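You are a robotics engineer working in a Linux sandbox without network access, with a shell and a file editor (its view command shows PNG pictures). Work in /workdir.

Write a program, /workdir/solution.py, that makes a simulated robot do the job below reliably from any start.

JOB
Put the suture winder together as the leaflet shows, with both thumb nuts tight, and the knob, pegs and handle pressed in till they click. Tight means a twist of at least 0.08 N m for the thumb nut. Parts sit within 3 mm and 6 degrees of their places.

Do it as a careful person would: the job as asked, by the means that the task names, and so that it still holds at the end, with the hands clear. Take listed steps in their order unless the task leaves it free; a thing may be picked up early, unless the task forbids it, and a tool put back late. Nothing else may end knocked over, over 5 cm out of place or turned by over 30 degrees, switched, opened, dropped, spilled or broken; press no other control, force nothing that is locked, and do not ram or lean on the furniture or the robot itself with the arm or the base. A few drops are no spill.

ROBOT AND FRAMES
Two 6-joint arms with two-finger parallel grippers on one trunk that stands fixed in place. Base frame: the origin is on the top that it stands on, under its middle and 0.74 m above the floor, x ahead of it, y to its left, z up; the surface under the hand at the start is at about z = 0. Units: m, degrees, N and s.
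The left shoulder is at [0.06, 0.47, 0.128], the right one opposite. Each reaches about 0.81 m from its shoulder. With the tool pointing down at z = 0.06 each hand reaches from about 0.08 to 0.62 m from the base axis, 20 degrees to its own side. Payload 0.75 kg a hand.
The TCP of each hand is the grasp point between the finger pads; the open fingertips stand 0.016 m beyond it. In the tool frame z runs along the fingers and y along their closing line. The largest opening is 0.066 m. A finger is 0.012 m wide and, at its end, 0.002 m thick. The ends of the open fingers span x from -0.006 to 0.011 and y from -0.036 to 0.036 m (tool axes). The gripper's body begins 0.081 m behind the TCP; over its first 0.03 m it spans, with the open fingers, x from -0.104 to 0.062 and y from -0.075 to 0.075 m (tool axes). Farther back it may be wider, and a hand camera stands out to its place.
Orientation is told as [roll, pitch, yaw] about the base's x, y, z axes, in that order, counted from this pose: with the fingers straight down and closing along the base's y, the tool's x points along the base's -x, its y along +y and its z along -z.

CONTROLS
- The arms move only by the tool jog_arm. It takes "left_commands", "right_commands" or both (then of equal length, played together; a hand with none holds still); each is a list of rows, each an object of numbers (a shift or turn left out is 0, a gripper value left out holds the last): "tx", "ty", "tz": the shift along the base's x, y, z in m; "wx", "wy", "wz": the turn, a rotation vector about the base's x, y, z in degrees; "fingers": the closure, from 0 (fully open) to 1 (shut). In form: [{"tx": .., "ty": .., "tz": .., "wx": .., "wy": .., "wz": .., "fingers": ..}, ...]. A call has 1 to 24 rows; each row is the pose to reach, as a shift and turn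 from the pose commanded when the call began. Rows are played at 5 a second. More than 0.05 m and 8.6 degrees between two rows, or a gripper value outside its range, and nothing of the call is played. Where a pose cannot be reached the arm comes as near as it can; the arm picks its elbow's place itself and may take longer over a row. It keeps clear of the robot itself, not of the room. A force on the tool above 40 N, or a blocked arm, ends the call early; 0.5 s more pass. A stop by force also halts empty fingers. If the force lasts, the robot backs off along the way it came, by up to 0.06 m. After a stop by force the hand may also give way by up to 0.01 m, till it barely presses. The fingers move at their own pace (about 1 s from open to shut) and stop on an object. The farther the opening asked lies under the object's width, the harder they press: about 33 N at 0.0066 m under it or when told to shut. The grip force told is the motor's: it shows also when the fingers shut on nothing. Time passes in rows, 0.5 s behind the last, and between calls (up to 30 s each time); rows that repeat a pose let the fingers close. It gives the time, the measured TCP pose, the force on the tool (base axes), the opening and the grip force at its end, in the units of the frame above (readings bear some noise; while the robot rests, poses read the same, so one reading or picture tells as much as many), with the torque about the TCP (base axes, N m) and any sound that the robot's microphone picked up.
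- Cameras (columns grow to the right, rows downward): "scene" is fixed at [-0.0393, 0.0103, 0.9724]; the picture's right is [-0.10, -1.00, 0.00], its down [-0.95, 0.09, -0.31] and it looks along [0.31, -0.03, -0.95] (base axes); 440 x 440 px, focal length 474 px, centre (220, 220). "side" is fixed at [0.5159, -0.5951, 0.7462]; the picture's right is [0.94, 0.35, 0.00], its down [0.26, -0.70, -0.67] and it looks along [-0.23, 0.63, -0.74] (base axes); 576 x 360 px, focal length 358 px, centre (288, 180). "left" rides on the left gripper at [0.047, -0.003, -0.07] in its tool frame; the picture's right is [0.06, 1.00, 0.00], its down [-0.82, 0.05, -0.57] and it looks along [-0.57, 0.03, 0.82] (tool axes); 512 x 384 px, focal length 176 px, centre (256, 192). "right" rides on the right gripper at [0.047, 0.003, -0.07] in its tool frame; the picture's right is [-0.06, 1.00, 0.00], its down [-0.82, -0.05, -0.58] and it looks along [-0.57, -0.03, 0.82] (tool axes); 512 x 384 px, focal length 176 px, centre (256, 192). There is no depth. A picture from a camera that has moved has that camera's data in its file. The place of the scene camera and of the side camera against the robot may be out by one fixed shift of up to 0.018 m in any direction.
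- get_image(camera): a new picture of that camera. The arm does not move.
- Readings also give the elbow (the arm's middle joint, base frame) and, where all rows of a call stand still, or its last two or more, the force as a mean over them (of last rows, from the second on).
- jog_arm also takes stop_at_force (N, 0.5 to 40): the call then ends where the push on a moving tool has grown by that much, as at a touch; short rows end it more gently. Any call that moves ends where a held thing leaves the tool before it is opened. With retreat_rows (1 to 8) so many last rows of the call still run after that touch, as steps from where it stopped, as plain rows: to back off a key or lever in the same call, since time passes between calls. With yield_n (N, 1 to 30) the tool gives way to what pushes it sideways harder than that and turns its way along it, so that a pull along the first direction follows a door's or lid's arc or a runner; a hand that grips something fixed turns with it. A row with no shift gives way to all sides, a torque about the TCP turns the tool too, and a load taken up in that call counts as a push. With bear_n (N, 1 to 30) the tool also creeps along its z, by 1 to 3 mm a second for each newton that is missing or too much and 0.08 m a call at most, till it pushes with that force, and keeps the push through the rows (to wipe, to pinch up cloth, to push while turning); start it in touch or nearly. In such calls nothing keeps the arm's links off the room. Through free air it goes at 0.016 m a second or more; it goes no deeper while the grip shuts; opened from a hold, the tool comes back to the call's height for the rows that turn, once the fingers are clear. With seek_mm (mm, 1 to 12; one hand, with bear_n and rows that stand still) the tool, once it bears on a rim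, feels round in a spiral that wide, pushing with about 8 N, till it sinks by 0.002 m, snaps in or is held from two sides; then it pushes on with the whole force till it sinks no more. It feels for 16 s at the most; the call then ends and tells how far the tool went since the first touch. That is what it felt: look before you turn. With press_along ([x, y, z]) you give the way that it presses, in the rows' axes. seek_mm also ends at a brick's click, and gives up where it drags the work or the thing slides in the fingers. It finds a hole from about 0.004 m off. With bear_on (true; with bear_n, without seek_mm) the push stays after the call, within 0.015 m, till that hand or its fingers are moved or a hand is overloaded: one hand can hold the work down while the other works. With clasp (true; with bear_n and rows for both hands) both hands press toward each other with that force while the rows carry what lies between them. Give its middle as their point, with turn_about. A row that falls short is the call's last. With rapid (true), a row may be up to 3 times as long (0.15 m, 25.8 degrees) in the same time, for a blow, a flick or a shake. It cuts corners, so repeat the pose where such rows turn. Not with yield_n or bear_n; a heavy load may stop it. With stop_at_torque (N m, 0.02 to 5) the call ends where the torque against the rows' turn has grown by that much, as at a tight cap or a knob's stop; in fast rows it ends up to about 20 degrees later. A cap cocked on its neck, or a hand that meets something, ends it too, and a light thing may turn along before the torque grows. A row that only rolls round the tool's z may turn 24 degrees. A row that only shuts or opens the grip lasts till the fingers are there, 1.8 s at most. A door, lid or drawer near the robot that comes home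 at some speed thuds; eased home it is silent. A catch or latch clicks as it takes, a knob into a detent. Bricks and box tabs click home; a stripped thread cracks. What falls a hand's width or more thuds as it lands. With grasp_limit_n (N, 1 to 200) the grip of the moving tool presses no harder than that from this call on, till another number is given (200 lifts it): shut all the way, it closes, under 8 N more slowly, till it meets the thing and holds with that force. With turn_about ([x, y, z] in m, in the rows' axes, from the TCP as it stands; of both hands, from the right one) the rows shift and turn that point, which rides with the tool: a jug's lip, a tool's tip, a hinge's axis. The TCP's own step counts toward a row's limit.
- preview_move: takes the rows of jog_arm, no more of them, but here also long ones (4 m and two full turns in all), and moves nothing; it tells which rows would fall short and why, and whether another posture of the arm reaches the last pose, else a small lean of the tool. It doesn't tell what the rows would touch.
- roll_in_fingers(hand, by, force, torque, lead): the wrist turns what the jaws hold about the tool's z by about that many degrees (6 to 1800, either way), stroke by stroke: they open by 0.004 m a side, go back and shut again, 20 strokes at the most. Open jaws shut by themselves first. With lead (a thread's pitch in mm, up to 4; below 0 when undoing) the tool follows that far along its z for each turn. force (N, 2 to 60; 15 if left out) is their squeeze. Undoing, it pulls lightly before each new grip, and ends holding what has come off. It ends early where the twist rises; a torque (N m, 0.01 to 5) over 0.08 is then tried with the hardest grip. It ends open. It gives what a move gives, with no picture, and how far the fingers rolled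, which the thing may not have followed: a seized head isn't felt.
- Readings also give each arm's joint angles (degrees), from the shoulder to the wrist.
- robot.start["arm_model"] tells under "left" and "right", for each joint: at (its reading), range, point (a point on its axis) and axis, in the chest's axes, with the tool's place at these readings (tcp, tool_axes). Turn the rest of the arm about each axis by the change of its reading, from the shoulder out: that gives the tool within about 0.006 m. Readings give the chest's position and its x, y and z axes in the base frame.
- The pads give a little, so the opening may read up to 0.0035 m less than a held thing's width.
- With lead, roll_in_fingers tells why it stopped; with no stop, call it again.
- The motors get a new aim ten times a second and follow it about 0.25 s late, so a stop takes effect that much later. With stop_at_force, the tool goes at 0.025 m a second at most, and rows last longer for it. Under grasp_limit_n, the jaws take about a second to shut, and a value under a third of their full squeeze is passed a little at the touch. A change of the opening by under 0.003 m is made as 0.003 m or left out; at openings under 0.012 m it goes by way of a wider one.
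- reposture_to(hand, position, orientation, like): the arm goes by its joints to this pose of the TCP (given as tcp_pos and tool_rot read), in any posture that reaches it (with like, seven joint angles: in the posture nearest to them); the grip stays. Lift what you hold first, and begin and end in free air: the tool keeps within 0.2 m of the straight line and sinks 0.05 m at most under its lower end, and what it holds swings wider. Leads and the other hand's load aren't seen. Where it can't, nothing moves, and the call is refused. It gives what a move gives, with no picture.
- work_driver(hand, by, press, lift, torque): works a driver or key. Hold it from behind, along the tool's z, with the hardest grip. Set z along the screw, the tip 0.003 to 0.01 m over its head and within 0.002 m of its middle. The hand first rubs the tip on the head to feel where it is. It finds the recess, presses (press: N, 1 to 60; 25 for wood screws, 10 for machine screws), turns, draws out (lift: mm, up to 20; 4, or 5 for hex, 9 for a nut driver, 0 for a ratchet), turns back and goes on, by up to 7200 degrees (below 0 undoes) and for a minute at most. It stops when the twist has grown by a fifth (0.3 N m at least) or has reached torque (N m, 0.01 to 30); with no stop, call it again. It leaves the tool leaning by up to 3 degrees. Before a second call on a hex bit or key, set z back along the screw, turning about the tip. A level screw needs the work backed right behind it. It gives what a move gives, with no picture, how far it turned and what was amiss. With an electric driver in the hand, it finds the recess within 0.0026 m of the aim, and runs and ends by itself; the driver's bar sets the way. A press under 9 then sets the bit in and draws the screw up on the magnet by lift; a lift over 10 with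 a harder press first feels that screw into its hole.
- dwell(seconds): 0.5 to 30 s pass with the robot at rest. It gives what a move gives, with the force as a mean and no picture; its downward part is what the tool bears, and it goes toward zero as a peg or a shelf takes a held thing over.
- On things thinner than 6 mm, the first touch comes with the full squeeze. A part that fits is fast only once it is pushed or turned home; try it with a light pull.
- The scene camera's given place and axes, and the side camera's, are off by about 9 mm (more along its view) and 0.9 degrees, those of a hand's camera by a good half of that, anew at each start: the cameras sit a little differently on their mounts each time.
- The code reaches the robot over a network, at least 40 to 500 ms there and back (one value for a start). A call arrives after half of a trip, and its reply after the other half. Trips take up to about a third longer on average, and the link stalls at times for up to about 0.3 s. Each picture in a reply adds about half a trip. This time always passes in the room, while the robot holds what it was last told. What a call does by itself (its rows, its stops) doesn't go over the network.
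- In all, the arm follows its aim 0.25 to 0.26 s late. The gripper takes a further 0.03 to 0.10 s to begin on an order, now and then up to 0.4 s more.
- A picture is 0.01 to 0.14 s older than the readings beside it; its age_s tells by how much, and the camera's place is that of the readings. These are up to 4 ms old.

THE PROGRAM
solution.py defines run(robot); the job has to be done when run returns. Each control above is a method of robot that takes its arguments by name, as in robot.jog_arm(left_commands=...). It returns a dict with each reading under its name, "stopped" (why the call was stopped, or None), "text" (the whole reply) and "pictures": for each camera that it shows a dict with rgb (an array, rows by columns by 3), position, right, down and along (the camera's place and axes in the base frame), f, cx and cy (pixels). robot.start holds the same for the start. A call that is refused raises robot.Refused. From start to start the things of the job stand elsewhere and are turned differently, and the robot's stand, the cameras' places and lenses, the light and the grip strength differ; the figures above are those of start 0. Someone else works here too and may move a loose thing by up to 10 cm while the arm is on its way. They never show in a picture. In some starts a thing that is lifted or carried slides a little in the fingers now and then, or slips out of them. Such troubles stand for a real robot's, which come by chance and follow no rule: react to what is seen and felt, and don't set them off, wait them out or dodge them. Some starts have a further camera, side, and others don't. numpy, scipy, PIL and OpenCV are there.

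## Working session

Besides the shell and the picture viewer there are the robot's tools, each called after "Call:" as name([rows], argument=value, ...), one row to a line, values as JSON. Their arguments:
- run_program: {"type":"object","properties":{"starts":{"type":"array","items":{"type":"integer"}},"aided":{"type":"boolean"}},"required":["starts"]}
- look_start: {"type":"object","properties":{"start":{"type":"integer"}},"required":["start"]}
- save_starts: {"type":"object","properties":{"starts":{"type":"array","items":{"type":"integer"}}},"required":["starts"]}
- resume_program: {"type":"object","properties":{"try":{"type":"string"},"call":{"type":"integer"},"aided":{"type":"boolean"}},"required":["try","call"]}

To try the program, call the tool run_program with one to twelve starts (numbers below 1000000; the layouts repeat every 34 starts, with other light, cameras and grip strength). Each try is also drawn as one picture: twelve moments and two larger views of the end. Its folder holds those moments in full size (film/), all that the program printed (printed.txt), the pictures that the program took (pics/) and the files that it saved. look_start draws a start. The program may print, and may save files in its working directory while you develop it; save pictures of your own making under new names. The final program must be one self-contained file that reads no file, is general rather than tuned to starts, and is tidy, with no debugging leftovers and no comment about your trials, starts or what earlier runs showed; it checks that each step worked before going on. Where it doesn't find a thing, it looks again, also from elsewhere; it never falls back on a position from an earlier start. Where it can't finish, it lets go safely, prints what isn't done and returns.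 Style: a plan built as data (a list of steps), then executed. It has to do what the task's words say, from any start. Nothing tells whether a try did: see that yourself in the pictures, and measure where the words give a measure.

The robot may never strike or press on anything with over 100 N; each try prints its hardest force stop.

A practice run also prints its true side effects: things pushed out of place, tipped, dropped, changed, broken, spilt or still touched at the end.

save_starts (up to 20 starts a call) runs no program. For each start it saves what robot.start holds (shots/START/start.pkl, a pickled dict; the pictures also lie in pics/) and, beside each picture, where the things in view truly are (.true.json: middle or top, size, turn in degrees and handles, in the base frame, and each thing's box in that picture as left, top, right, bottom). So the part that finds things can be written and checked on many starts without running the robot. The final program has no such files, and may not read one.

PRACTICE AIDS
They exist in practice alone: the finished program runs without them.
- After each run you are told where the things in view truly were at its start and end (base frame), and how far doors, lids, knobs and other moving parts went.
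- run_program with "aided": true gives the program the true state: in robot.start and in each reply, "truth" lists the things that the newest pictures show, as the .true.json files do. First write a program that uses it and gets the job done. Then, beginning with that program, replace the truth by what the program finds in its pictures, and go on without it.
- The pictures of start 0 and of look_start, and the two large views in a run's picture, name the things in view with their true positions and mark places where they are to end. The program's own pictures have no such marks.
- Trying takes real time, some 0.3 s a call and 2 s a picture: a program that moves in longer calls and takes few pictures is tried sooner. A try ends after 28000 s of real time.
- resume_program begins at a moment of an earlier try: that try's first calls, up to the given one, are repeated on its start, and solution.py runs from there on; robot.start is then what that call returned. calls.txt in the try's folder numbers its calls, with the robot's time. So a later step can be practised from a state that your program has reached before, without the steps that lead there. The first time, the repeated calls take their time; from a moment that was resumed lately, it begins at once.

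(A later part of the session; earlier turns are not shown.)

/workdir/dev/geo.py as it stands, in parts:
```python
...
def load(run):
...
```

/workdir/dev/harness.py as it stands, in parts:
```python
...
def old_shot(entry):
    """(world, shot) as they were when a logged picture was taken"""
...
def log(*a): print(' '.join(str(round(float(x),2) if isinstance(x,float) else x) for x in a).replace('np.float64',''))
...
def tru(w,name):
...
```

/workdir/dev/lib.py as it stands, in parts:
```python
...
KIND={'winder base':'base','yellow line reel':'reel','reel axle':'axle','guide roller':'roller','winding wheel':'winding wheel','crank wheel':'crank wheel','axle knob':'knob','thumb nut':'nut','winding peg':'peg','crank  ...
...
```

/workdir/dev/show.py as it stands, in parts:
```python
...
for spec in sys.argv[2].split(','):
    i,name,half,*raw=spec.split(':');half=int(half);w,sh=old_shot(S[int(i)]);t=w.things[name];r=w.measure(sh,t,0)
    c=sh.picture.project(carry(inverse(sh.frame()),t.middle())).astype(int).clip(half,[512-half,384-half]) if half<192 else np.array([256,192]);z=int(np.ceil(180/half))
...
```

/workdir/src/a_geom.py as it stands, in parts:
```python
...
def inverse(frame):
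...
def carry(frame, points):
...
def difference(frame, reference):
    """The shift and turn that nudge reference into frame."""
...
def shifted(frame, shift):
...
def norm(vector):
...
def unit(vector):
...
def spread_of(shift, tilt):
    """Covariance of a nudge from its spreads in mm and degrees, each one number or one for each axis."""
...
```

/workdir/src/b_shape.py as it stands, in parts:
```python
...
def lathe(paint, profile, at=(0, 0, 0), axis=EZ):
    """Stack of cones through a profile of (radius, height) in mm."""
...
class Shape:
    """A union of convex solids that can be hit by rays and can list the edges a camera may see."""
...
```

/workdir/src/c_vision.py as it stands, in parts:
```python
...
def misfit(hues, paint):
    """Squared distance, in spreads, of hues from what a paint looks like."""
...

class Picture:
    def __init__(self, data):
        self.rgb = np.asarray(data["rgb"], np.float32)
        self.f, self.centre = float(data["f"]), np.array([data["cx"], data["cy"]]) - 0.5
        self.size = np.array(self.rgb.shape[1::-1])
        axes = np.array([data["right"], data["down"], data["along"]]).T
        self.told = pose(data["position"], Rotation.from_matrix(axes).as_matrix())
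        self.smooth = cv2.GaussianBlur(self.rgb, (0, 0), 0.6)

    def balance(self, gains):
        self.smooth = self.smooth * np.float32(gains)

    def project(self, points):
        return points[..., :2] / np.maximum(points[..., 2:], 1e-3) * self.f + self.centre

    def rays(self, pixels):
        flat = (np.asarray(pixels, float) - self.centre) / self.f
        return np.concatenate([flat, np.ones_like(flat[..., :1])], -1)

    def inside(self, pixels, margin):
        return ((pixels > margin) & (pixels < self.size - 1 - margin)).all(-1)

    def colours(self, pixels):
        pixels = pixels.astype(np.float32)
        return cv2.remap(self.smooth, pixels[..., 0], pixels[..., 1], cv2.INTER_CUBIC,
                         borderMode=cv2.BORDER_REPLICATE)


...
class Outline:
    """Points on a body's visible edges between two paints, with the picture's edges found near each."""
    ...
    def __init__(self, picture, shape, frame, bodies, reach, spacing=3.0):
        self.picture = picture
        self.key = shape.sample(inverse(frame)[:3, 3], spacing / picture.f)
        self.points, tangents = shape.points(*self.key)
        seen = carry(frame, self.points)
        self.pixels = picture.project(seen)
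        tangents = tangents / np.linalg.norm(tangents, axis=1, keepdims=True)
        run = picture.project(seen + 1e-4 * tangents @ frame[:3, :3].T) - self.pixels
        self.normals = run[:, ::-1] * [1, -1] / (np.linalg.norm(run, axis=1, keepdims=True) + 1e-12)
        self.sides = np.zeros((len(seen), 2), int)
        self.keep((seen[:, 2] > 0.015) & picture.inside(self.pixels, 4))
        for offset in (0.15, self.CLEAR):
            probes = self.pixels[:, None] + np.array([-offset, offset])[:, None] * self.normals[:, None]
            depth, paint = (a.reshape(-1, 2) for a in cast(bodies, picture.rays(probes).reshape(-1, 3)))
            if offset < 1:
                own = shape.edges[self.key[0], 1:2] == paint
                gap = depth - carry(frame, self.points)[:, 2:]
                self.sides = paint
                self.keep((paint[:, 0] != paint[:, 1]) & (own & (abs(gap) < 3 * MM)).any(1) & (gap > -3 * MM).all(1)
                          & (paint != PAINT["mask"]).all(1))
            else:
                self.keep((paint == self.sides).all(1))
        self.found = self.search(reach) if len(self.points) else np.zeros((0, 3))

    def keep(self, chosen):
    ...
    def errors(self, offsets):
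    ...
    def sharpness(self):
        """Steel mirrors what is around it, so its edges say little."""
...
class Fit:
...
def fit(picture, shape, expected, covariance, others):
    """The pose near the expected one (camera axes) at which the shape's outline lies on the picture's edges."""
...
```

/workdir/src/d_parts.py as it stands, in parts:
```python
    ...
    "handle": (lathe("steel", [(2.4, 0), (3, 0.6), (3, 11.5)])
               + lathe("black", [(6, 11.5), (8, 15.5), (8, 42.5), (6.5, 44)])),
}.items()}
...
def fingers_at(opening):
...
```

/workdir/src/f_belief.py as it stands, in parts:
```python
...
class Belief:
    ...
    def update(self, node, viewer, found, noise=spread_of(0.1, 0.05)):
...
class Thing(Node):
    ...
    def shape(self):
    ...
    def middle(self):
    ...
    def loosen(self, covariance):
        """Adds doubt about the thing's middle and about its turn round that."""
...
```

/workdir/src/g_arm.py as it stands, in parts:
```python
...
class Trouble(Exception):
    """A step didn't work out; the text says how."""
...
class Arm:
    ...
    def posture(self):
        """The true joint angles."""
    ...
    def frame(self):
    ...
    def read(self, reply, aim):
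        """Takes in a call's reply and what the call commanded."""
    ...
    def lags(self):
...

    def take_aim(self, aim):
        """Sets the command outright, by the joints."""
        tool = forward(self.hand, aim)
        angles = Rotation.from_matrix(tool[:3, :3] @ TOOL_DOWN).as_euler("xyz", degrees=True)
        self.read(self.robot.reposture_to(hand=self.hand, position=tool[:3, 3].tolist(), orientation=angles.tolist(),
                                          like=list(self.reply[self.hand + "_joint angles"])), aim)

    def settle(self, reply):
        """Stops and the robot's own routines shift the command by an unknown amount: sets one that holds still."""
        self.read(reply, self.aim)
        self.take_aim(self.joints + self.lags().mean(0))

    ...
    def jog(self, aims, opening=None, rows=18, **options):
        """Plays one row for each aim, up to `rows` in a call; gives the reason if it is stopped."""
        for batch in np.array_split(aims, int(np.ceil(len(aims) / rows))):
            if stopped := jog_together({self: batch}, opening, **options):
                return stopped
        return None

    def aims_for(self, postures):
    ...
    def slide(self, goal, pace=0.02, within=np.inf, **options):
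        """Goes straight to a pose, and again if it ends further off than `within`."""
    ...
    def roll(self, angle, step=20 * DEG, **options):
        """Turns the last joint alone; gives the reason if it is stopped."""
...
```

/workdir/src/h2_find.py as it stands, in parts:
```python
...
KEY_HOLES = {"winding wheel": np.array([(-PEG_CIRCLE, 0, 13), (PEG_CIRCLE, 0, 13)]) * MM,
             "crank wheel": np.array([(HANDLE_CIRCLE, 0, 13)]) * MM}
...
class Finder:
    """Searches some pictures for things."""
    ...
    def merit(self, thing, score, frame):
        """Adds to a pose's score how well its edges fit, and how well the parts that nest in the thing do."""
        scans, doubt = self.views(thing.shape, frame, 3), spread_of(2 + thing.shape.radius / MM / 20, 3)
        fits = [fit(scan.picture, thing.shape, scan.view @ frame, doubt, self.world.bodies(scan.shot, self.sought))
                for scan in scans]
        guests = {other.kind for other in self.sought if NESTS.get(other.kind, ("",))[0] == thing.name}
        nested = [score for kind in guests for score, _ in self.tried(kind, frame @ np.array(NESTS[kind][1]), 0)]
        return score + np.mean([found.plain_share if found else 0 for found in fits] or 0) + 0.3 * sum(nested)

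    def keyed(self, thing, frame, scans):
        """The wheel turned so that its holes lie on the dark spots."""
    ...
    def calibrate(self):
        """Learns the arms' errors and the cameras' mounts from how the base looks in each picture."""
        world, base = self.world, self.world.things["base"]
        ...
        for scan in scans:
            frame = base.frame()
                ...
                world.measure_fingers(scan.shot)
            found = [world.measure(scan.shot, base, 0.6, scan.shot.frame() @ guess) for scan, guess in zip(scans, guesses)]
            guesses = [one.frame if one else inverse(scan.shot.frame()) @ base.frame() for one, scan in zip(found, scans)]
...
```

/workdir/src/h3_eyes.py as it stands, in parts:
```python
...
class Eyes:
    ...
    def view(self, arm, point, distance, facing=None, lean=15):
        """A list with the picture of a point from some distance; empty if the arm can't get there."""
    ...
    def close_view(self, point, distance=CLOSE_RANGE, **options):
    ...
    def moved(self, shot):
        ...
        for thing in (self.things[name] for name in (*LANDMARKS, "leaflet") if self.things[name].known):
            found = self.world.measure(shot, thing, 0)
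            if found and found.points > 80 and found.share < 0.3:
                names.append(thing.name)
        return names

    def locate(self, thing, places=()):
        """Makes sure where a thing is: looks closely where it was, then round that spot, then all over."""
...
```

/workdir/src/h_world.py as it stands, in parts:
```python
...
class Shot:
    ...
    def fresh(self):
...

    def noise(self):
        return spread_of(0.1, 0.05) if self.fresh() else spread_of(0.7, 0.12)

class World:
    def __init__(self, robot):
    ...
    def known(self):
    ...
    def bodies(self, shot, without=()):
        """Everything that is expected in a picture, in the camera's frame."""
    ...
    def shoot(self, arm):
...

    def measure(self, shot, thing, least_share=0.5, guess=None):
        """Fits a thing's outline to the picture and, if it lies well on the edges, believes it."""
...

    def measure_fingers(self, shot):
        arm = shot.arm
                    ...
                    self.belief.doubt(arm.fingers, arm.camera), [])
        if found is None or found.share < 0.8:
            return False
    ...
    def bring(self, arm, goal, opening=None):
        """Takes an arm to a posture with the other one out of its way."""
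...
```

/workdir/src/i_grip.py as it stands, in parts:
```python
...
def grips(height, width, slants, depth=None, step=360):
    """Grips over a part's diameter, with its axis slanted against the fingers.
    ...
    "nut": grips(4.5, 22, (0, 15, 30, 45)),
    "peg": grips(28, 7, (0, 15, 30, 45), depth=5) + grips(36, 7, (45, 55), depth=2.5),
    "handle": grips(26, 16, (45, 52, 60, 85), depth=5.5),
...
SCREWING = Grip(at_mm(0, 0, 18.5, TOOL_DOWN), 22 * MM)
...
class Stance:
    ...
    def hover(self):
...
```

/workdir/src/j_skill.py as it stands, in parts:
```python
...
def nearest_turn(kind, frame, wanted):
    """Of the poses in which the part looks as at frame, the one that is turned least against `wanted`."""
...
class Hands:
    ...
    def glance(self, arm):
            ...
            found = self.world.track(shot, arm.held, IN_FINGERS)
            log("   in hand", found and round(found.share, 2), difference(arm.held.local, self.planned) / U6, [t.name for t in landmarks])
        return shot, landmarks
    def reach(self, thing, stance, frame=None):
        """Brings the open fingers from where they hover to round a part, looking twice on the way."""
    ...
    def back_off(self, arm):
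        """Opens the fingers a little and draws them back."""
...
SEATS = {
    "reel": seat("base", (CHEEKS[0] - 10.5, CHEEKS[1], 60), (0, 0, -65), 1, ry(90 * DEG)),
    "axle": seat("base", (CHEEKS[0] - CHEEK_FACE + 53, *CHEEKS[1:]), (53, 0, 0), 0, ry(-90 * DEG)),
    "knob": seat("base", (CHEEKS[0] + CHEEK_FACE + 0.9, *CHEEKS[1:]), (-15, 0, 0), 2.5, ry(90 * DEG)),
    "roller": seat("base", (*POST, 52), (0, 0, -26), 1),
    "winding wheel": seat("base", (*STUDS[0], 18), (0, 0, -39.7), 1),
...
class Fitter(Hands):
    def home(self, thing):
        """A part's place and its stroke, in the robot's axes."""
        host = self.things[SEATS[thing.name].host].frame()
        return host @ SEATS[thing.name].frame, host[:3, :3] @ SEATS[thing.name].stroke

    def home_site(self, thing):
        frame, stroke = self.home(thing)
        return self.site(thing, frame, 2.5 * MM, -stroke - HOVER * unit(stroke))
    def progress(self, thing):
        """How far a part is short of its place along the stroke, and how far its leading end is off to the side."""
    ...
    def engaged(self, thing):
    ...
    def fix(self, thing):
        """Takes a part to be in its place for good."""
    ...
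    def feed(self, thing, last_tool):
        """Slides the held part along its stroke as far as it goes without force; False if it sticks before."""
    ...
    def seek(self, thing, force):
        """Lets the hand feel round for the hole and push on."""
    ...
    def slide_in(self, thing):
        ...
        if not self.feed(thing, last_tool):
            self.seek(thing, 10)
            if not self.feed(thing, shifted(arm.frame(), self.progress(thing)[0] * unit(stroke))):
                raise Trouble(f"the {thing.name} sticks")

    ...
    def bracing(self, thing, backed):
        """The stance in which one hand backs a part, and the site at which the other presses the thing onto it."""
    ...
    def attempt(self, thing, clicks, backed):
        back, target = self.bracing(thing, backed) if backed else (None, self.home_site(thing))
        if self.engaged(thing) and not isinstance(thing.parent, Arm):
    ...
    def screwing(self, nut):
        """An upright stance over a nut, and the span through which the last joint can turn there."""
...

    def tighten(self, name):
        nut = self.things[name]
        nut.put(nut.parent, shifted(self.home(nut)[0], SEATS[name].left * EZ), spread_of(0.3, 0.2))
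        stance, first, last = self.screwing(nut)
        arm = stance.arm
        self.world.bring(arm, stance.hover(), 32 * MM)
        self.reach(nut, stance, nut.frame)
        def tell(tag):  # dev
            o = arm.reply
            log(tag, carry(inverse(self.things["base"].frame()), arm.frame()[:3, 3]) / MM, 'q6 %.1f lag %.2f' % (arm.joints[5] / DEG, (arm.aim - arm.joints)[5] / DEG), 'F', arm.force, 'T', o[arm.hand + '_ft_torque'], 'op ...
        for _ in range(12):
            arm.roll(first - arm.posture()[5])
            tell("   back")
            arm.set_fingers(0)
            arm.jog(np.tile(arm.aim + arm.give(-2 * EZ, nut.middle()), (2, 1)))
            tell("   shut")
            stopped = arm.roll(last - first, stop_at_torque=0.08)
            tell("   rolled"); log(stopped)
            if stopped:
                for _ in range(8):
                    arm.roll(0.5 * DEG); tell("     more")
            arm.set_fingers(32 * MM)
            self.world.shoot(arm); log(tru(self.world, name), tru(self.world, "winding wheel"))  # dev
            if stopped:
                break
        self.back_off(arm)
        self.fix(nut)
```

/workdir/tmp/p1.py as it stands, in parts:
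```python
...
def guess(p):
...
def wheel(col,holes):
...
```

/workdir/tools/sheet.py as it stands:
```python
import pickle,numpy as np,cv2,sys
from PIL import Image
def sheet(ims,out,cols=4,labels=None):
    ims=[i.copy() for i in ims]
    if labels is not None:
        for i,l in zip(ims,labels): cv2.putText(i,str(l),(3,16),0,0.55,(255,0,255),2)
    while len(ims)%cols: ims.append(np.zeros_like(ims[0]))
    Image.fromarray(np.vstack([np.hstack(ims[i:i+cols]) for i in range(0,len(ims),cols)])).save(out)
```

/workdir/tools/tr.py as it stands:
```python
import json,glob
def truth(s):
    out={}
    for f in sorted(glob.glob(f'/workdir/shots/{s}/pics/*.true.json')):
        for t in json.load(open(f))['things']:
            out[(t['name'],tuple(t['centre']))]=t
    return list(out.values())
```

View /workdir/tmp/a.png

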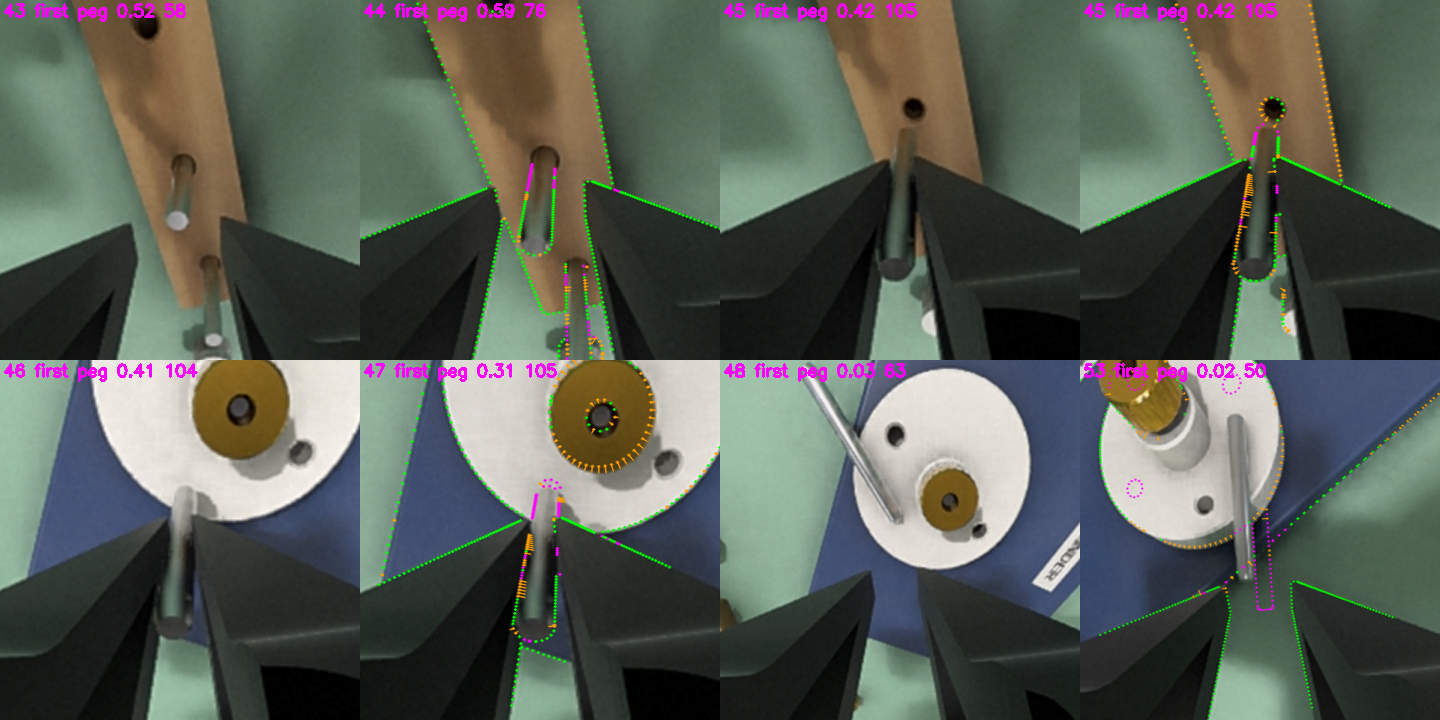

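```bash
cd /workdir && cat > dev/cmp.py <<'EOF'
# usage: cmp.py run name first last : estimate (before the shot is used) minus truth, both relative to the base
exec(open('/workdir/dev/lib.py').read());exec(open('/workdir/dev/harness.py').read())
L=pickle.load(open(f'/workdir/runs/{sys.argv[1]}/log.pkl','rb'));name=sys.argv[2];C={c[0]:c for c in L['calls']}
for i in range(int(sys.argv[3]),min(int(sys.argv[4])+1,len(L['shots']))):
    e=L['shots'][i];w,sh=old_shot(e);t=w.things[name];TR=C[e[5]['n']][4].get('truth',[])
    T=[x for x in TR if KIND[x['name']]==t.kind];B=[x for x in TR if x['name']=='winder base']
    if not T: print(i,'not in view');continue
    x=min(T,key=lambda x:norm(np.array(x['centre'])-t.middle()))
    print(i,e[5]['n'],e[1][0],getattr(t.parent,'hand',None),'true',np.array(x['centre'])/MM,x['yaw'],'est-true',(t.middle()-x['centre'])/MM,'base est-true',B and (w.things['base'].middle()-B[0]['centre'])/MM,'axis',t.frame()[:3,2])
EOF
python3 dev/cmp.py 022_start3 handle 95 116
```

```text
95 347 r right true [143. -85.  49.] 126.0 est-true [ 0.2  -0.01 -1.3 ] base est-true [ 2.77  0.67 -0.37] axis [ 1.  0. -0.]
96 353 r None true [145. -84.   8.] 88.0 est-true [ 0. -1. -0.] base est-true [ 2.75  0.64 -0.37] axis [ 1.  0. -0.]
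97 355 r None true [145. -84.   8.] 88.0 est-true [-0.38  1.22 -0.29] base est-true [ 2.75  0.65 -0.35] axis [1. 0. 0.]
98 357 r None true [145. -84.   8.] 88.0 est-true [-0.7  -0.11 -0.95] base est-true [ 2.74  0.64 -0.34] axis [ 1.   -0.01 -0.  ]
99 361 r right true [146. -85.  42.] 90.0 est-true [-2.78 -0.71 -0.59] base est-true [ 2.74  0.64 -0.34] axis [1.   0.01 0.01]
100 365 r right true [ 368. -109.   68.] -86.0 est-true [ 2.42  1.03 -1.6 ] base est-true [ 2.74  0.64 -0.34] axis [-0.  0.  1.]
101 367 r right true [ 368. -109.   63.] -86.0 est-true [ 2.33  1.89 -3.64] base est-true [ 2.73  0.62 -0.34] axis [-0.01  0.    1.  ]
102 376 r right true [ 367. -109.   70.] -76.0 est-true [ 2.09  1.41 -4.6 ] base est-true [ 2.72  0.6  -0.34] axis [-0.01  0.    1.  ]
103 378 r right true [ 369. -111.   62.] -76.0 est-true [ 1.95  1.44 -3.9 ] base est-true [ 2.71  0.57 -0.35] axis [-0.  0.  1.]
104 389 r right true [147. -85.  51.] 99.0 est-true [-1.88  0.32 -1.1 ] base est-true [ 2.7   0.55 -0.35] axis [1.   0.   0.01]
105 397 l None true [146. -85.   8.] 88.0 est-true [-1. -0. -0.] base est-true [ 2.7   0.55 -0.35] axis [ 1.  0. -0.]
106 400 r None true [146. -85.   8.] 88.0 est-true [-1. -0. -0.] base est-true [ 2.4   0.65 -0.42] axis [ 1.  0. -0.]
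107 403 r None true [146. -85.   8.] 88.0 est-true [ 1.97  0.26 -0.14] base est-true [ 2.66  0.73 -0.47] axis [ 1.   -0.01 -0.  ]
108 405 r None true [146. -85.   8.] 88.0 est-true [ 0.82 -0.08 -0.55] base est-true [ 2.64  0.72 -0.46] axis [ 1.   -0.01  0.  ]
109 409 r right true [147. -84.  42.] 90.0 est-true [-1.94 -0.08 -0.47] base est-true [ 2.63  0.72 -0.46] axis [1. 0. 0.]
110 413 r right true [ 366. -109.   72.] -83.0 est-true [ 2.5   1.47 -3.58] base est-true [ 2.63  0.72 -0.46] axis [ 0.   -0.01  1.  ]
111 415 r right true [ 366. -109.   66.] -83.0 est-true [ 1.77  1.39 -4.48] base est-true [ 2.6   0.66 -0.44] axis [-0.01 -0.01  1.  ]
112 424 r right true [ 365. -110.   71.] -83.0 est-true [ 1.92  1.79 -4.17] base est-true [ 2.58  0.62 -0.45] axis [-0. -0.  1.]
113 426 r right true [ 365. -109.   65.] -82.0 est-true [ 2.7   0.91 -3.79] base est-true [ 2.56  0.6  -0.44] axis [-0.01 -0.01  1.  ]
114 438 r right true [ 368. -238.   52.] 39.0 est-true [ 0.71  3.02 -3.05] base est-true [ 2.54  0.57 -0.44] axis [ 0.5  -0.87  0.  ]
115 446 l None true [ 370. -237.    8.] 28.0 est-true [ 0.  2. -0.] base est-true [ 2.45  0.6  -0.35] axis [ 0.5  -0.87  0.  ]
116 449 r None true [ 370. -237.    8.] 28.0 est-true [ 0.  2. -0.] base est-true [ 2.29  0.8  -0.46] axis [ 0.5  -0.87  0.  ]
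```

```bash
cd /workdir && python3 dev/show.py 022_start3 '91:handle:36,92:handle:45,93:handle:50,94:handle:55,96:handle:36,97:handle:45,98:handle:50,95:handle:55'; python3 dev/cmp.py 022_start3 handle 91 95
```

```text
91 335 r None true [ 386. -359.    8.] -80.0 est-true [ 1.41 -1.   -0.29] base est-true [ 2.78  0.68 -0.38] axis [-0.99 -0.15  0.  ]
92 338 r None true [ 386. -359.    8.] -80.0 est-true [ 4.01 -1.67 -0.57] base est-true [ 2.77  0.66 -0.37] axis [-0.98 -0.18 -0.  ]
93 340 r None true [ 386. -359.    8.] -80.0 est-true [ 6.12 -0.4  -3.65] base est-true [ 2.78  0.67 -0.37] axis [-0.98 -0.2   0.  ]
94 344 r right true [ 388. -358.   42.] -80.0 est-true [ 5.58  0.36 -4.48] base est-true [ 2.77  0.67 -0.37] axis [-0.98 -0.19 -0.02]
95 347 r right true [143. -85.  49.] 126.0 est-true [ 0.2  -0.01 -1.3 ] base est-true [ 2.77  0.67 -0.37] axis [ 1.  0. -0.]
```

View /workdir/tmp/a.png

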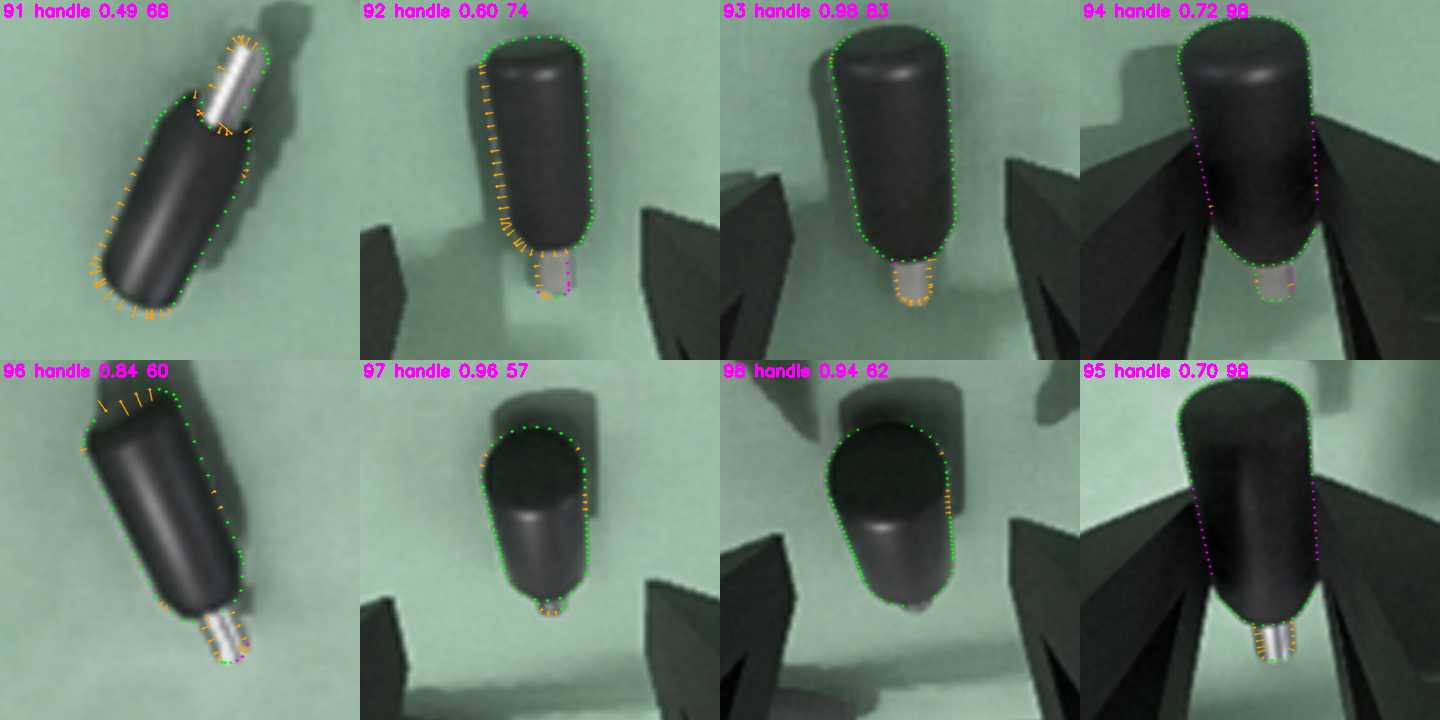

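```bash
cd /workdir && cat > tmp/e1.py <<'EOF'
exec(open('/workdir/dev/lib.py').read());exec(open('/workdir/dev/harness.py').read())
for run,i in (('022_start3',97),('022_start3',91),('022_start3',20)):
    L=pickle.load(open(f'/workdir/runs/{run}/log.pkl','rb'));w,sh=old_shot(L['shots'][i]);a=sh.arm
    F=fingers_at(sh.opening);T=inverse(a.camera.local);o=Outline(sh.picture,F,T,w.bodies(sh),3)
    e=o.errors(np.zeros(len(o.points)));k=np.bincount(o.key[0][abs(e)<1]).argsort()[::-1][:2]
    for kk in k:
        m=(o.key[0]==kk)&(abs(e)<1)&((o.sides==PAINT['table']).any(1))
        if m.sum()<8: continue
        P=o.pixels[m]-o.normals[m]*e[m,None];c=P.mean(0);d=np.linalg.svd(P-c)[2];n=d[1]
        yy,xx=np.mgrid[:384,:512];Q=np.dstack([xx,yy])-c;s=Q@n;t=Q@d[0];mm=(abs(s)<4)&(abs(t)<np.ptp(P@d[0])/2)
        g=sh.picture.rgb[...,1][mm];s=s[mm]
        if g[s>0].mean()<g[s<0].mean(): s=-s
        b=np.round(s*2).astype(int);print(run,i,np.array([g[b==j].mean() for j in range(-7,8)]).round(0))
EOF
python3 tmp/e1.py
```

```text
022_start3 97 [ 56.  63.  56.  61.  53.  60.  84. 112. 158. 173. 177. 173. 173. 171. 172.]
022_start3 97 [ 63.  58.  64.  61.  56.  66.  90. 131. 180. 201. 202. 201. 198. 197. 198.]
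022_start3 91 [ 59.  58.  60.  57.  56.  61.  89. 114. 165. 179. 180. 179. 177. 176. 176.]
022_start3 91 [ 48.  48.  48.  47.  46.  51.  76. 114. 155. 178. 180. 177. 174. 176. 174.]
022_start3 20 [ 53.  52.  53.  52.  50.  54.  68. 103. 152. 163. 161. 157. 155. 154. 153.]
022_start3 20 [ 40.  40.  40.  39.  38.  39.  49.  75. 105. 113. 111. 110. 109. 108. 108.]
```

```bash
cd /workdir && cat > tmp/e2.py <<'EOF'
exec(open('/workdir/dev/lib.py').read());exec(open('/workdir/dev/harness.py').read())
R={}
for run in sys.argv[1:]:
    L=pickle.load(open(f'/workdir/runs/{run}/log.pkl','rb'));C={c[0]:c for c in L['calls']}
    for i,e in enumerate(L['shots'][18:],18):
        w,sh=old_shot(e);TR=C[e[5]['n']][4].get('truth',[]);view=inverse(sh.frame())
        for t in w.known():
            if t.kind in('base','rest','block','leaflet','peg') or t.parent is not None: continue
            T=[x for x in TR if KIND[x['name']]==t.kind and norm(np.array(x['centre'])-t.middle())<.008]
            m=carry(view,t.middle())
            if not T or norm(m)>.2 or not sh.picture.inside(sh.picture.project(m),60): continue
            F=shifted(t.frame(),(T[0]['centre'][2]-t.middle()[2])*EZ*(t.kind=='handle'))
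            u=unit(m);D=spread_of(1.5,1.5);D[:3,:3]+=np.outer(u,u)*(.05*norm(m))**2
            f=fit(sh.picture,t.shape,view@F,D,w.bodies(sh,[t]))
            if f and f.share>.6:
                # height error turned into a range ratio
                z=carry(sh.frame()@f.frame,t.shape.middle)[2]-carry(F,t.shape.middle)[2]
                R.setdefault(t.kind,[]).append((round(100*-z/(sh.frame()[2,3]-t.middle()[2]),1),round(f.share,2)))
for k,v in R.items(): v=np.array(v);print(k,len(v),'range error %% %.1f +- %.1f'%(np.median(v[:,0]),v[:,0].std()),'share',np.median(v[:,1]))
EOF
python3 tmp/e2.py 021_start3 022_start3; python3 dev/show.py 022_start3 '47:roller:45,48:roller:55,49:roller:60:r,49:roller:60,50:roller:60,51:roller:60,63:crank wheel:110,65:crank wheel:130'
```

```text
reel 8 range error % 0.0 +- 0.4 share 0.84
axle 8 range error % 0.2 +- 0.9 share 0.845
knob 17 range error % -0.1 +- 1.0 share 0.87
roller 8 range error % 1.0 +- 1.8 share 0.975
winding wheel 25 range error % 0.4 +- 0.3 share 0.99
nut 17 range error % 0.0 +- 1.0 share 0.83
crank wheel 4 range error % 0.2 +- 0.9 share 0.815
handle 20 range error % 4.2 +- 1.3 share 0.96
```

View /workdir/tmp/a.png

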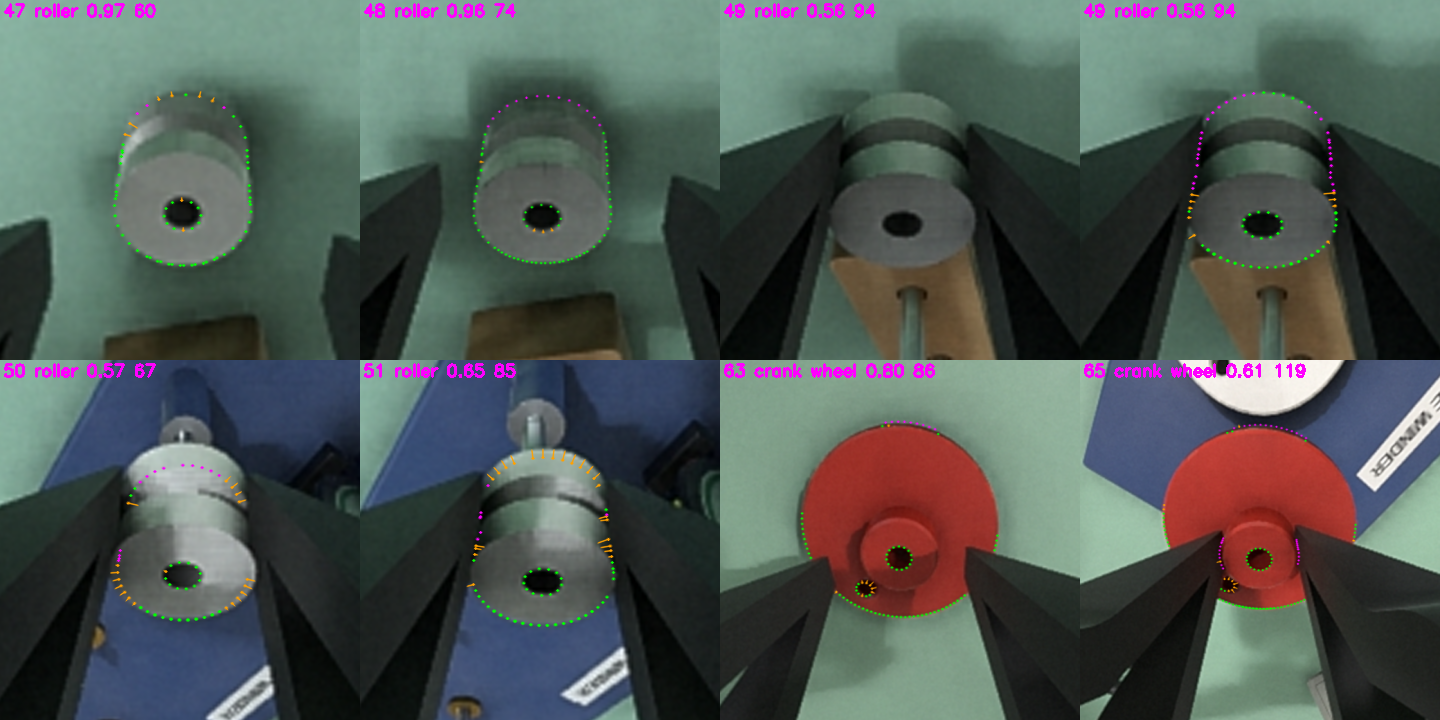

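```bash
cd /workdir && cat > tmp/e3.py <<'EOF'
exec(open('/workdir/dev/lib.py').read());exec(open('/workdir/dev/harness.py').read())
L=pickle.load(open(f'/workdir/runs/022_start3/log.pkl','rb'));C={c[0]:c for c in L['calls']}
D_=[]
for i,e in enumerate(L['shots']):
    if i<91: continue
    w,sh=old_shot(e);t=w.things['handle'];TR=C[e[5]['n']][4].get('truth',[]);view=inverse(sh.frame());m=carry(view,t.middle())
    T=[x for x in TR if KIND[x['name']]==t.kind and norm(np.array(x['centre'])-t.middle())<.008]
    if t.parent is not None or not T or norm(m)>.2 or T[0]['centre'][2]>.01: continue
    D_.append((sh,view@shifted(t.frame(),(.0078-t.middle()[2])*EZ),w.bodies(sh,[t]),m))
def ev(p):
    r,r0,h0,h1,b,top=p
    S=Shape(lathe("steel", [(2.4, 0), (3, 0.6), (3, h0)])+lathe("black", [(r0, h0), (r, h1), (r, top-b), (r-b, top)]));E=[];Z=[];Sh=[]
    for sh,F,B,m in D_:
        u=unit(m);D=spread_of(1.5,1.5);D[:3,:3]+=np.outer(u,u)*(.05*norm(m))**2
        f=fit(sh.picture,S,F,D,B);o=Outline(sh.picture,S,f.frame,B+[(S,f.frame)],3);e=o.errors(np.zeros(len(o.points)));k=o.sharpness()==1
        E.append(np.mean(np.minimum(abs(e[k]),1)**2));Z.append(100*-(carry(sh.frame()@f.frame,S.middle)[2]-.0078)/(sh.frame()[2,3]-.0078))
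    return np.sqrt(np.mean(E)).round(3),np.median(Z).round(1),np.std(Z).round(1)
for p in [(8,6,11.5,15.5,1.5,44),(7.7,6,11.5,15.5,1.5,44),(7.7,5.5,11.5,15.5,1.5,44),(7.7,5.5,12,15.5,1.5,44),(7.7,5.5,12,16.5,1.5,44),(7.7,5,12,15.5,1.5,44),(7.7,5.5,12,15.5,1,44),(7.7,5.5,12,15.5,2,44),(7.8,5.5,12,15.5,1.5,44),(7.6,5.5,12,15.5,1.5,44)]: print(p,ev(p))
EOF
python3 tmp/e3.py
```

```text
(8, 6, 11.5, 15.5, 1.5, 44) (np.float64(0.26), np.float64(4.1), np.float64(1.2))
(7.7, 6, 11.5, 15.5, 1.5, 44) (np.float64(0.244), np.float64(1.8), np.float64(1.4))
(7.7, 5.5, 11.5, 15.5, 1.5, 44) (np.float64(0.254), np.float64(1.5), np.float64(1.2))
(7.7, 5.5, 12, 15.5, 1.5, 44) (np.float64(0.269), np.float64(1.2), np.float64(1.1))
(7.7, 5.5, 12, 16.5, 1.5, 44) (np.float64(0.269), np.float64(0.4), np.float64(1.0))
(7.7, 5, 12, 15.5, 1.5, 44) (np.float64(0.298), np.float64(0.9), np.float64(1.1))
(7.7, 5.5, 12, 15.5, 1, 44) (np.float64(0.266), np.float64(1.6), np.float64(1.2))
(7.7, 5.5, 12, 15.5, 2, 44) (np.float64(0.271), np.float64(0.8), np.float64(1.1))
(7.8, 5.5, 12, 15.5, 1.5, 44) (np.float64(0.282), np.float64(2.0), np.float64(1.1))
(7.6, 5.5, 12, 15.5, 1.5, 44) (np.float64(0.257), np.float64(0.4), np.float64(1.2))
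```

```bash
cd /workdir && python3 - <<'EOF'
def sub(p,*pairs):
    s=open(p).read()
    for a,b in pairs:
        if isinstance(a,tuple): i=s.index(a[0]);j=s.index(a[1],i) if a[1] else len(s);s=s[:i]+b+s[j:]
        else:
            assert a in s,(p,a);s=s.replace(a,b)
    open(p,'w').write(s)
open('tools/ed.py','w').write('''def sub(p,*pairs):
    p='/workdir/src/'+p if not p.startswith('/') else p
    s=open(p).read()
    for a,b in pairs:
        if isinstance(a,tuple): i=s.index(a[0]);j=s.index(a[1],i) if a[1] else len(s);s=s[:i]+b+s[j:]
        else:
            assert a in s,(p,a);s=s.replace(a,b)
    open(p,'w').write(s)
''')
sub('src/d_parts.py',('lathe("black", [(6, 11.5), (8, 15.5), (8, 42.5), (6.5, 44)])','lathe("black", [(5.8, 11.5), (7.6, 16), (7.6, 42.3), (5.9, 44)])'))
sub('src/c_vision.py',('''class Picture:''','''DISTINCT = misfit(PAINT_MEAN[:, None], np.arange(len(PAINTS))) > 1
DISTINCT = DISTINCT | DISTINCT.T
DISTINCT[PAINT["mask"]] = DISTINCT[:, PAINT["mask"]] = False


class Picture:'''),
('''                self.keep((paint[:, 0] != paint[:, 1]) & (own & (abs(gap) < 3 * MM)).any(1) & (gap > -3 * MM).all(1)
                          & (paint != PAINT["mask"]).all(1))''','''                self.keep(DISTINCT[tuple(paint.T)] & (own & (abs(gap) < 3 * MM)).any(1) & (gap > -3 * MM).all(1))'''))
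sub('src/h_world.py',(('    def measure(self, shot, thing','    def measure_fingers'),'''    def outline_fit(self, shot, thing, guess=None):
        """Fits a thing's outline to the picture, near where it is believed to be or near a guess."""
        view = inverse(shot.frame())
        start, doubt = view @ thing.frame(), self.belief.doubt(thing, shot) + shot.noise(thing)
        if guess is not None:
            start, doubt = view @ guess, spread_of((4, 4, 10), 3)
        found = fit(shot.picture, thing.shape, start, doubt, self.bodies(shot, [thing]))
        found.pull += found.information @ difference(start, view @ thing.frame())
        return found

    def believe(self, shot, thing, found, least_share=0.5):
        if found.share >= least_share:
            self.belief.update(thing, shot, found, shot.noise(thing))
        return found.share >= least_share

    def measure(self, shot, thing):
        """Believes what a picture shows of a thing if its outline lies well on the edges."""
        return self.believe(shot, thing, self.outline_fit(shot, thing))

    def track(self, shot, thing, doubt):
        """Measures a thing that may have shifted by about `doubt` or, if that fits much better, by far more."""
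        thing.loosen(doubt)
        found = self.outline_fit(shot, thing)
        if found.share < 0.85:
            covariance = self.belief.covariance.copy()
            thing.loosen(15 * doubt)
            far = self.outline_fit(shot, thing)
            self.shares = (round(found.share, 2), round(far.share, 2))  # dev
            if far.share > max(found.share + 0.15, 0.55):
                return self.believe(shot, thing, far)
            self.belief.covariance = covariance
        else: self.shares = round(found.share, 2)  # dev
        return self.believe(shot, thing, found)

'''),
(('    def noise(self):','class World'),'''    def noise(self, thing):
        """What a fit may be off by; a thing's distance is only as good as the model's size."""
        noise = spread_of(0.1, 0.05) if self.fresh() else spread_of(0.7, 0.12)
        ray = carry(inverse(self.frame()), thing.middle()) * 0.2 * MM / thing.shape.radius
        return noise + np.pad(np.outer(ray, ray), (0, 3))


'''),
("if found is None or found.share < 0.8:","if found.share < 0.8:"))
sub('src/c_vision.py',("            return None\n        slopes, weights","            return Fit(expected, np.zeros((6, 6)), np.zeros(6), 0, 0, 0)\n        slopes, weights"))
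sub('src/h2_find.py',("np.mean([found.plain_share if found else 0 for found in fits] or 0)","np.mean([found.plain_share for found in fits] or 0)"),
(('            found = [world.measure(scan.shot, base, 0.6',None),'''            seen = set()
            for k, shot in enumerate(scan.shot for scan in scans):
                found = world.outline_fit(shot, base, shot.frame() @ guesses[k])
                good = world.believe(shot, base, found, 0.6)
                guesses[k] = found.frame if good else inverse(shot.frame()) @ base.frame()
                seen |= {shot.arm} if good else set()
        return seen
'''))
sub('src/h3_eyes.py',(('            found = self.world.measure(shot, thing, 0)','                names.append'),'''            found = self.world.outline_fit(shot, thing)
            if found.points > 80 and found.share < 0.3:
'''),
('    def locate(self','''    def find_holes(self, wheel):
        """Looks how a wheel on its stud is turned."""
        shots = self.close_view(wheel.middle())
        finder = Finder(self.world, shots, [wheel])
        if shots:
            frame = nearest_turn(wheel.kind, finder.keyed(wheel, wheel.frame(), finder.scans), wheel.frame())
            wheel.put(wheel.parent, frame, spread_of(0.3, (0.2, 0.2, 4)))
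        if not (shots and self.world.measure(shots[0], wheel)):
            raise Trouble(f"the {wheel.name} isn't on its stud")

    def locate(self'''))
sub('src/j_skill.py',('found and round(found.share, 2)','self.world.shares'),
(('    def tighten(self, name):',None),'''    def tighten(self, name):
        nut = self.things[name]
        nut.put(nut.parent, shifted(self.home(nut)[0], SEATS[name].left * EZ), spread_of(0.3, 0.2))
        stance, first, last = self.screwing(nut)
        arm = stance.arm
        self.world.bring(arm, stance.hover(), 32 * MM)
        self.reach(nut, stance, nut.frame)
        def tell(tag):  # dev
            o = arm.reply
            log(tag, carry(inverse(self.things["base"].frame()), arm.frame()[:3, 3]) / MM, 'q6 %.1f lag %.2f' % (arm.joints[5] / DEG, (arm.aim - arm.joints)[5] / DEG), 'F', arm.force, 'T', o[arm.hand + '_ft_torque'], 'op', arm.opening / MM, o.get('heard', ''), o['time'])
        for _ in range(14):
            arm.jog(np.tile(arm.still(), (2, 1)), 32 * MM)
            self.world.shoot(arm); log(tru(self.world, name), tru(self.world, "winding wheel"))  # dev
            arm.roll(first - arm.posture()[5])
            middle = shifted(self.home(nut)[0], 3.5 * MM * EZ)
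            tool = nearest_turn(nut.kind, middle, arm.frame() @ SCREWING.hold) @ inverse(SCREWING.hold)
            tell("   back")
            if norm(difference(tool, arm.frame())[:3]) > 1.5 * MM:
                arm.slide(tool, 0.005, 1.5 * MM)
            arm.jog(np.tile(arm.still(), (2, 1)), 0)
            tell("   shut")
            stopped = arm.roll(last - first, stop_at_torque=0.08)
            tell("   rolled"); log(stopped)
            if stopped:
                for _ in range(8):
                    arm.roll(0.4 * DEG); tell("     more")
                break
        arm.jog(np.tile(arm.still(), (2, 1)), 32 * MM)
        self.world.shoot(arm); log(tru(self.world, name), tru(self.world, "winding wheel"))  # dev
        self.back_off(arm)
        self.fix(nut)
'''),
('''            self.seek(thing, 10)
            if not self.feed(thing, shifted(arm.frame(), self.progress(thing)[0] * unit(stroke))):''','''            self.seek(thing, 10)
            last_tool = shifted(arm.frame(), self.progress(thing)[0] * unit(stroke))
            if not (self.engaged(thing) and self.feed(thing, last_tool)):'''),
('''        back, target = self.bracing(thing, backed) if backed''','''        host = self.things[SEATS[thing.name].host]
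        if host.kind in KEY_HOLES and not isinstance(thing.parent, Arm):
            self.eyes.find_holes(host)
            self.eyes.locate(thing)
        back, target = self.bracing(thing, backed) if backed'''))
sub('src/g_arm.py',('''        self.take_aim(self.joints + self.lags().mean(0))''','''        self.take_aim(self.still())'''),
('''    def take_aim(''','''    def still(self):
        """The aim at which the arm neither sinks nor rises."""
        return self.joints + self.lags().mean(0)

    def take_aim('''))
sub('src/i_grip.py',('grips(28, 7, (0, 15, 30, 45), depth=5) + grips(36, 7, (45, 55), depth=2.5)','grips(18, 7, (0, 15), depth=5) + grips(24, 7, (30, 45), depth=5) + grips(36, 7, (45, 55), depth=2.5)'))
sub('/workdir/dev/show.py',("r=w.measure(sh,t,0)","r=w.outline_fit(sh,t)"))
EOF
grep -n "nearest_turn" src/*.py | head -3
cat > dev/opts.py <<'EOF'
PLAN=[p for p in PLAN if p[1] in('winding wheel','first nut','first peg','second peg','crank wheel','handle')]
TRIES=3
EOF
```

```text
src/h3_eyes.py:88:            frame = nearest_turn(wheel.kind, finder.keyed(wheel, wheel.frame(), finder.scans), wheel.frame())
src/j_skill.py:11:def nearest_turn(kind, frame, wanted):
src/j_skill.py:45:            tool = nearest_turn(thing.kind, frame() if frame else thing.frame(), stance.tool @ grip.hold) @ inverse(grip.hold)
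```

Call:
run_program(starts=[3], aided=true)

```text
start 3: the program ran to its end; ended at 562 s after 360 calls; force stops 0; side effects: none; picture: runs/024_start3/film.png
truly, at the start (base frame, m): winder base middle [0.345, 0.009, 0.04], turned -85.0 degrees; yellow line reel middle [0.428, 0.32, 0.055], turned -55.0 degrees; reel axle middle [0.339, 0.351, 0.022], turned -175.0 degrees; guide roller middle [0.198, -0.123, 0.01], turned 66.0 degrees; winding wheel middle [0.453, -0.228, 0.014], turned -114.0 degrees; crank wheel middle [0.497, -0.383, 0.014], turned -15.0 degrees; axle knob middle [0.336, 0.277, 0.022], turned 176.0 degrees; thumb nut middle [0.118, -0.277, 0.006], turned -16.0 degrees; thumb nut middle [0.342, -0.224, 0.006], turned 110.0 degrees; winding peg middle [0.217, -0.191, 0.038], turned -63.0 degrees; winding peg middle [0.237, -0.231, 0.038], turned -63.0 degrees; crank handle middle [0.386, -0.359, 0.008], turned -80.0 degrees; peg block middle [0.237, -0.231, 0.009], turned -63.0 degrees; leaflet middle [0.633, -0.008, 0.133], turned -89.0 degrees; spool rest middle [0.388, 0.322, 0.017], turned -94.0 degrees
truly, at the end (base frame, m): winder base middle [0.345, 0.009, 0.04], turned -85.0 degrees; yellow line reel middle [0.428, 0.32, 0.055], turned -55.0 degrees; reel axle middle [0.339, 0.351, 0.022], turned -175.0 degrees; guide roller middle [0.198, -0.123, 0.01], turned 66.0 degrees; winding wheel middle [0.313, -0.024, 0.032], turned 83.0 degrees; crank wheel middle [0.365, -0.081, 0.032], turned -79.0 degrees; axle knob middle [0.336, 0.277, 0.022], turned 176.0 degrees; thumb nut middle [0.118, -0.277, 0.006], turned -16.0 degrees; thumb nut middle [0.313, -0.024, 0.053], turned -18.0 degrees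; winding peg middle [0.317, 0.005, 0.052], turned -20.0 degrees; winding peg middle [0.309, -0.053, 0.052], turned 97.0 degrees; crank handle middle [0.37, -0.106, 0.043], turned -84.0 degrees; spool rest middle [0.388, 0.322, 0.017], turned -94.0 degrees; peg block middle [0.236, -0.233, 0.009], turned -64.0 degrees
calls 360 shots 88 real 301 cpu 53
```

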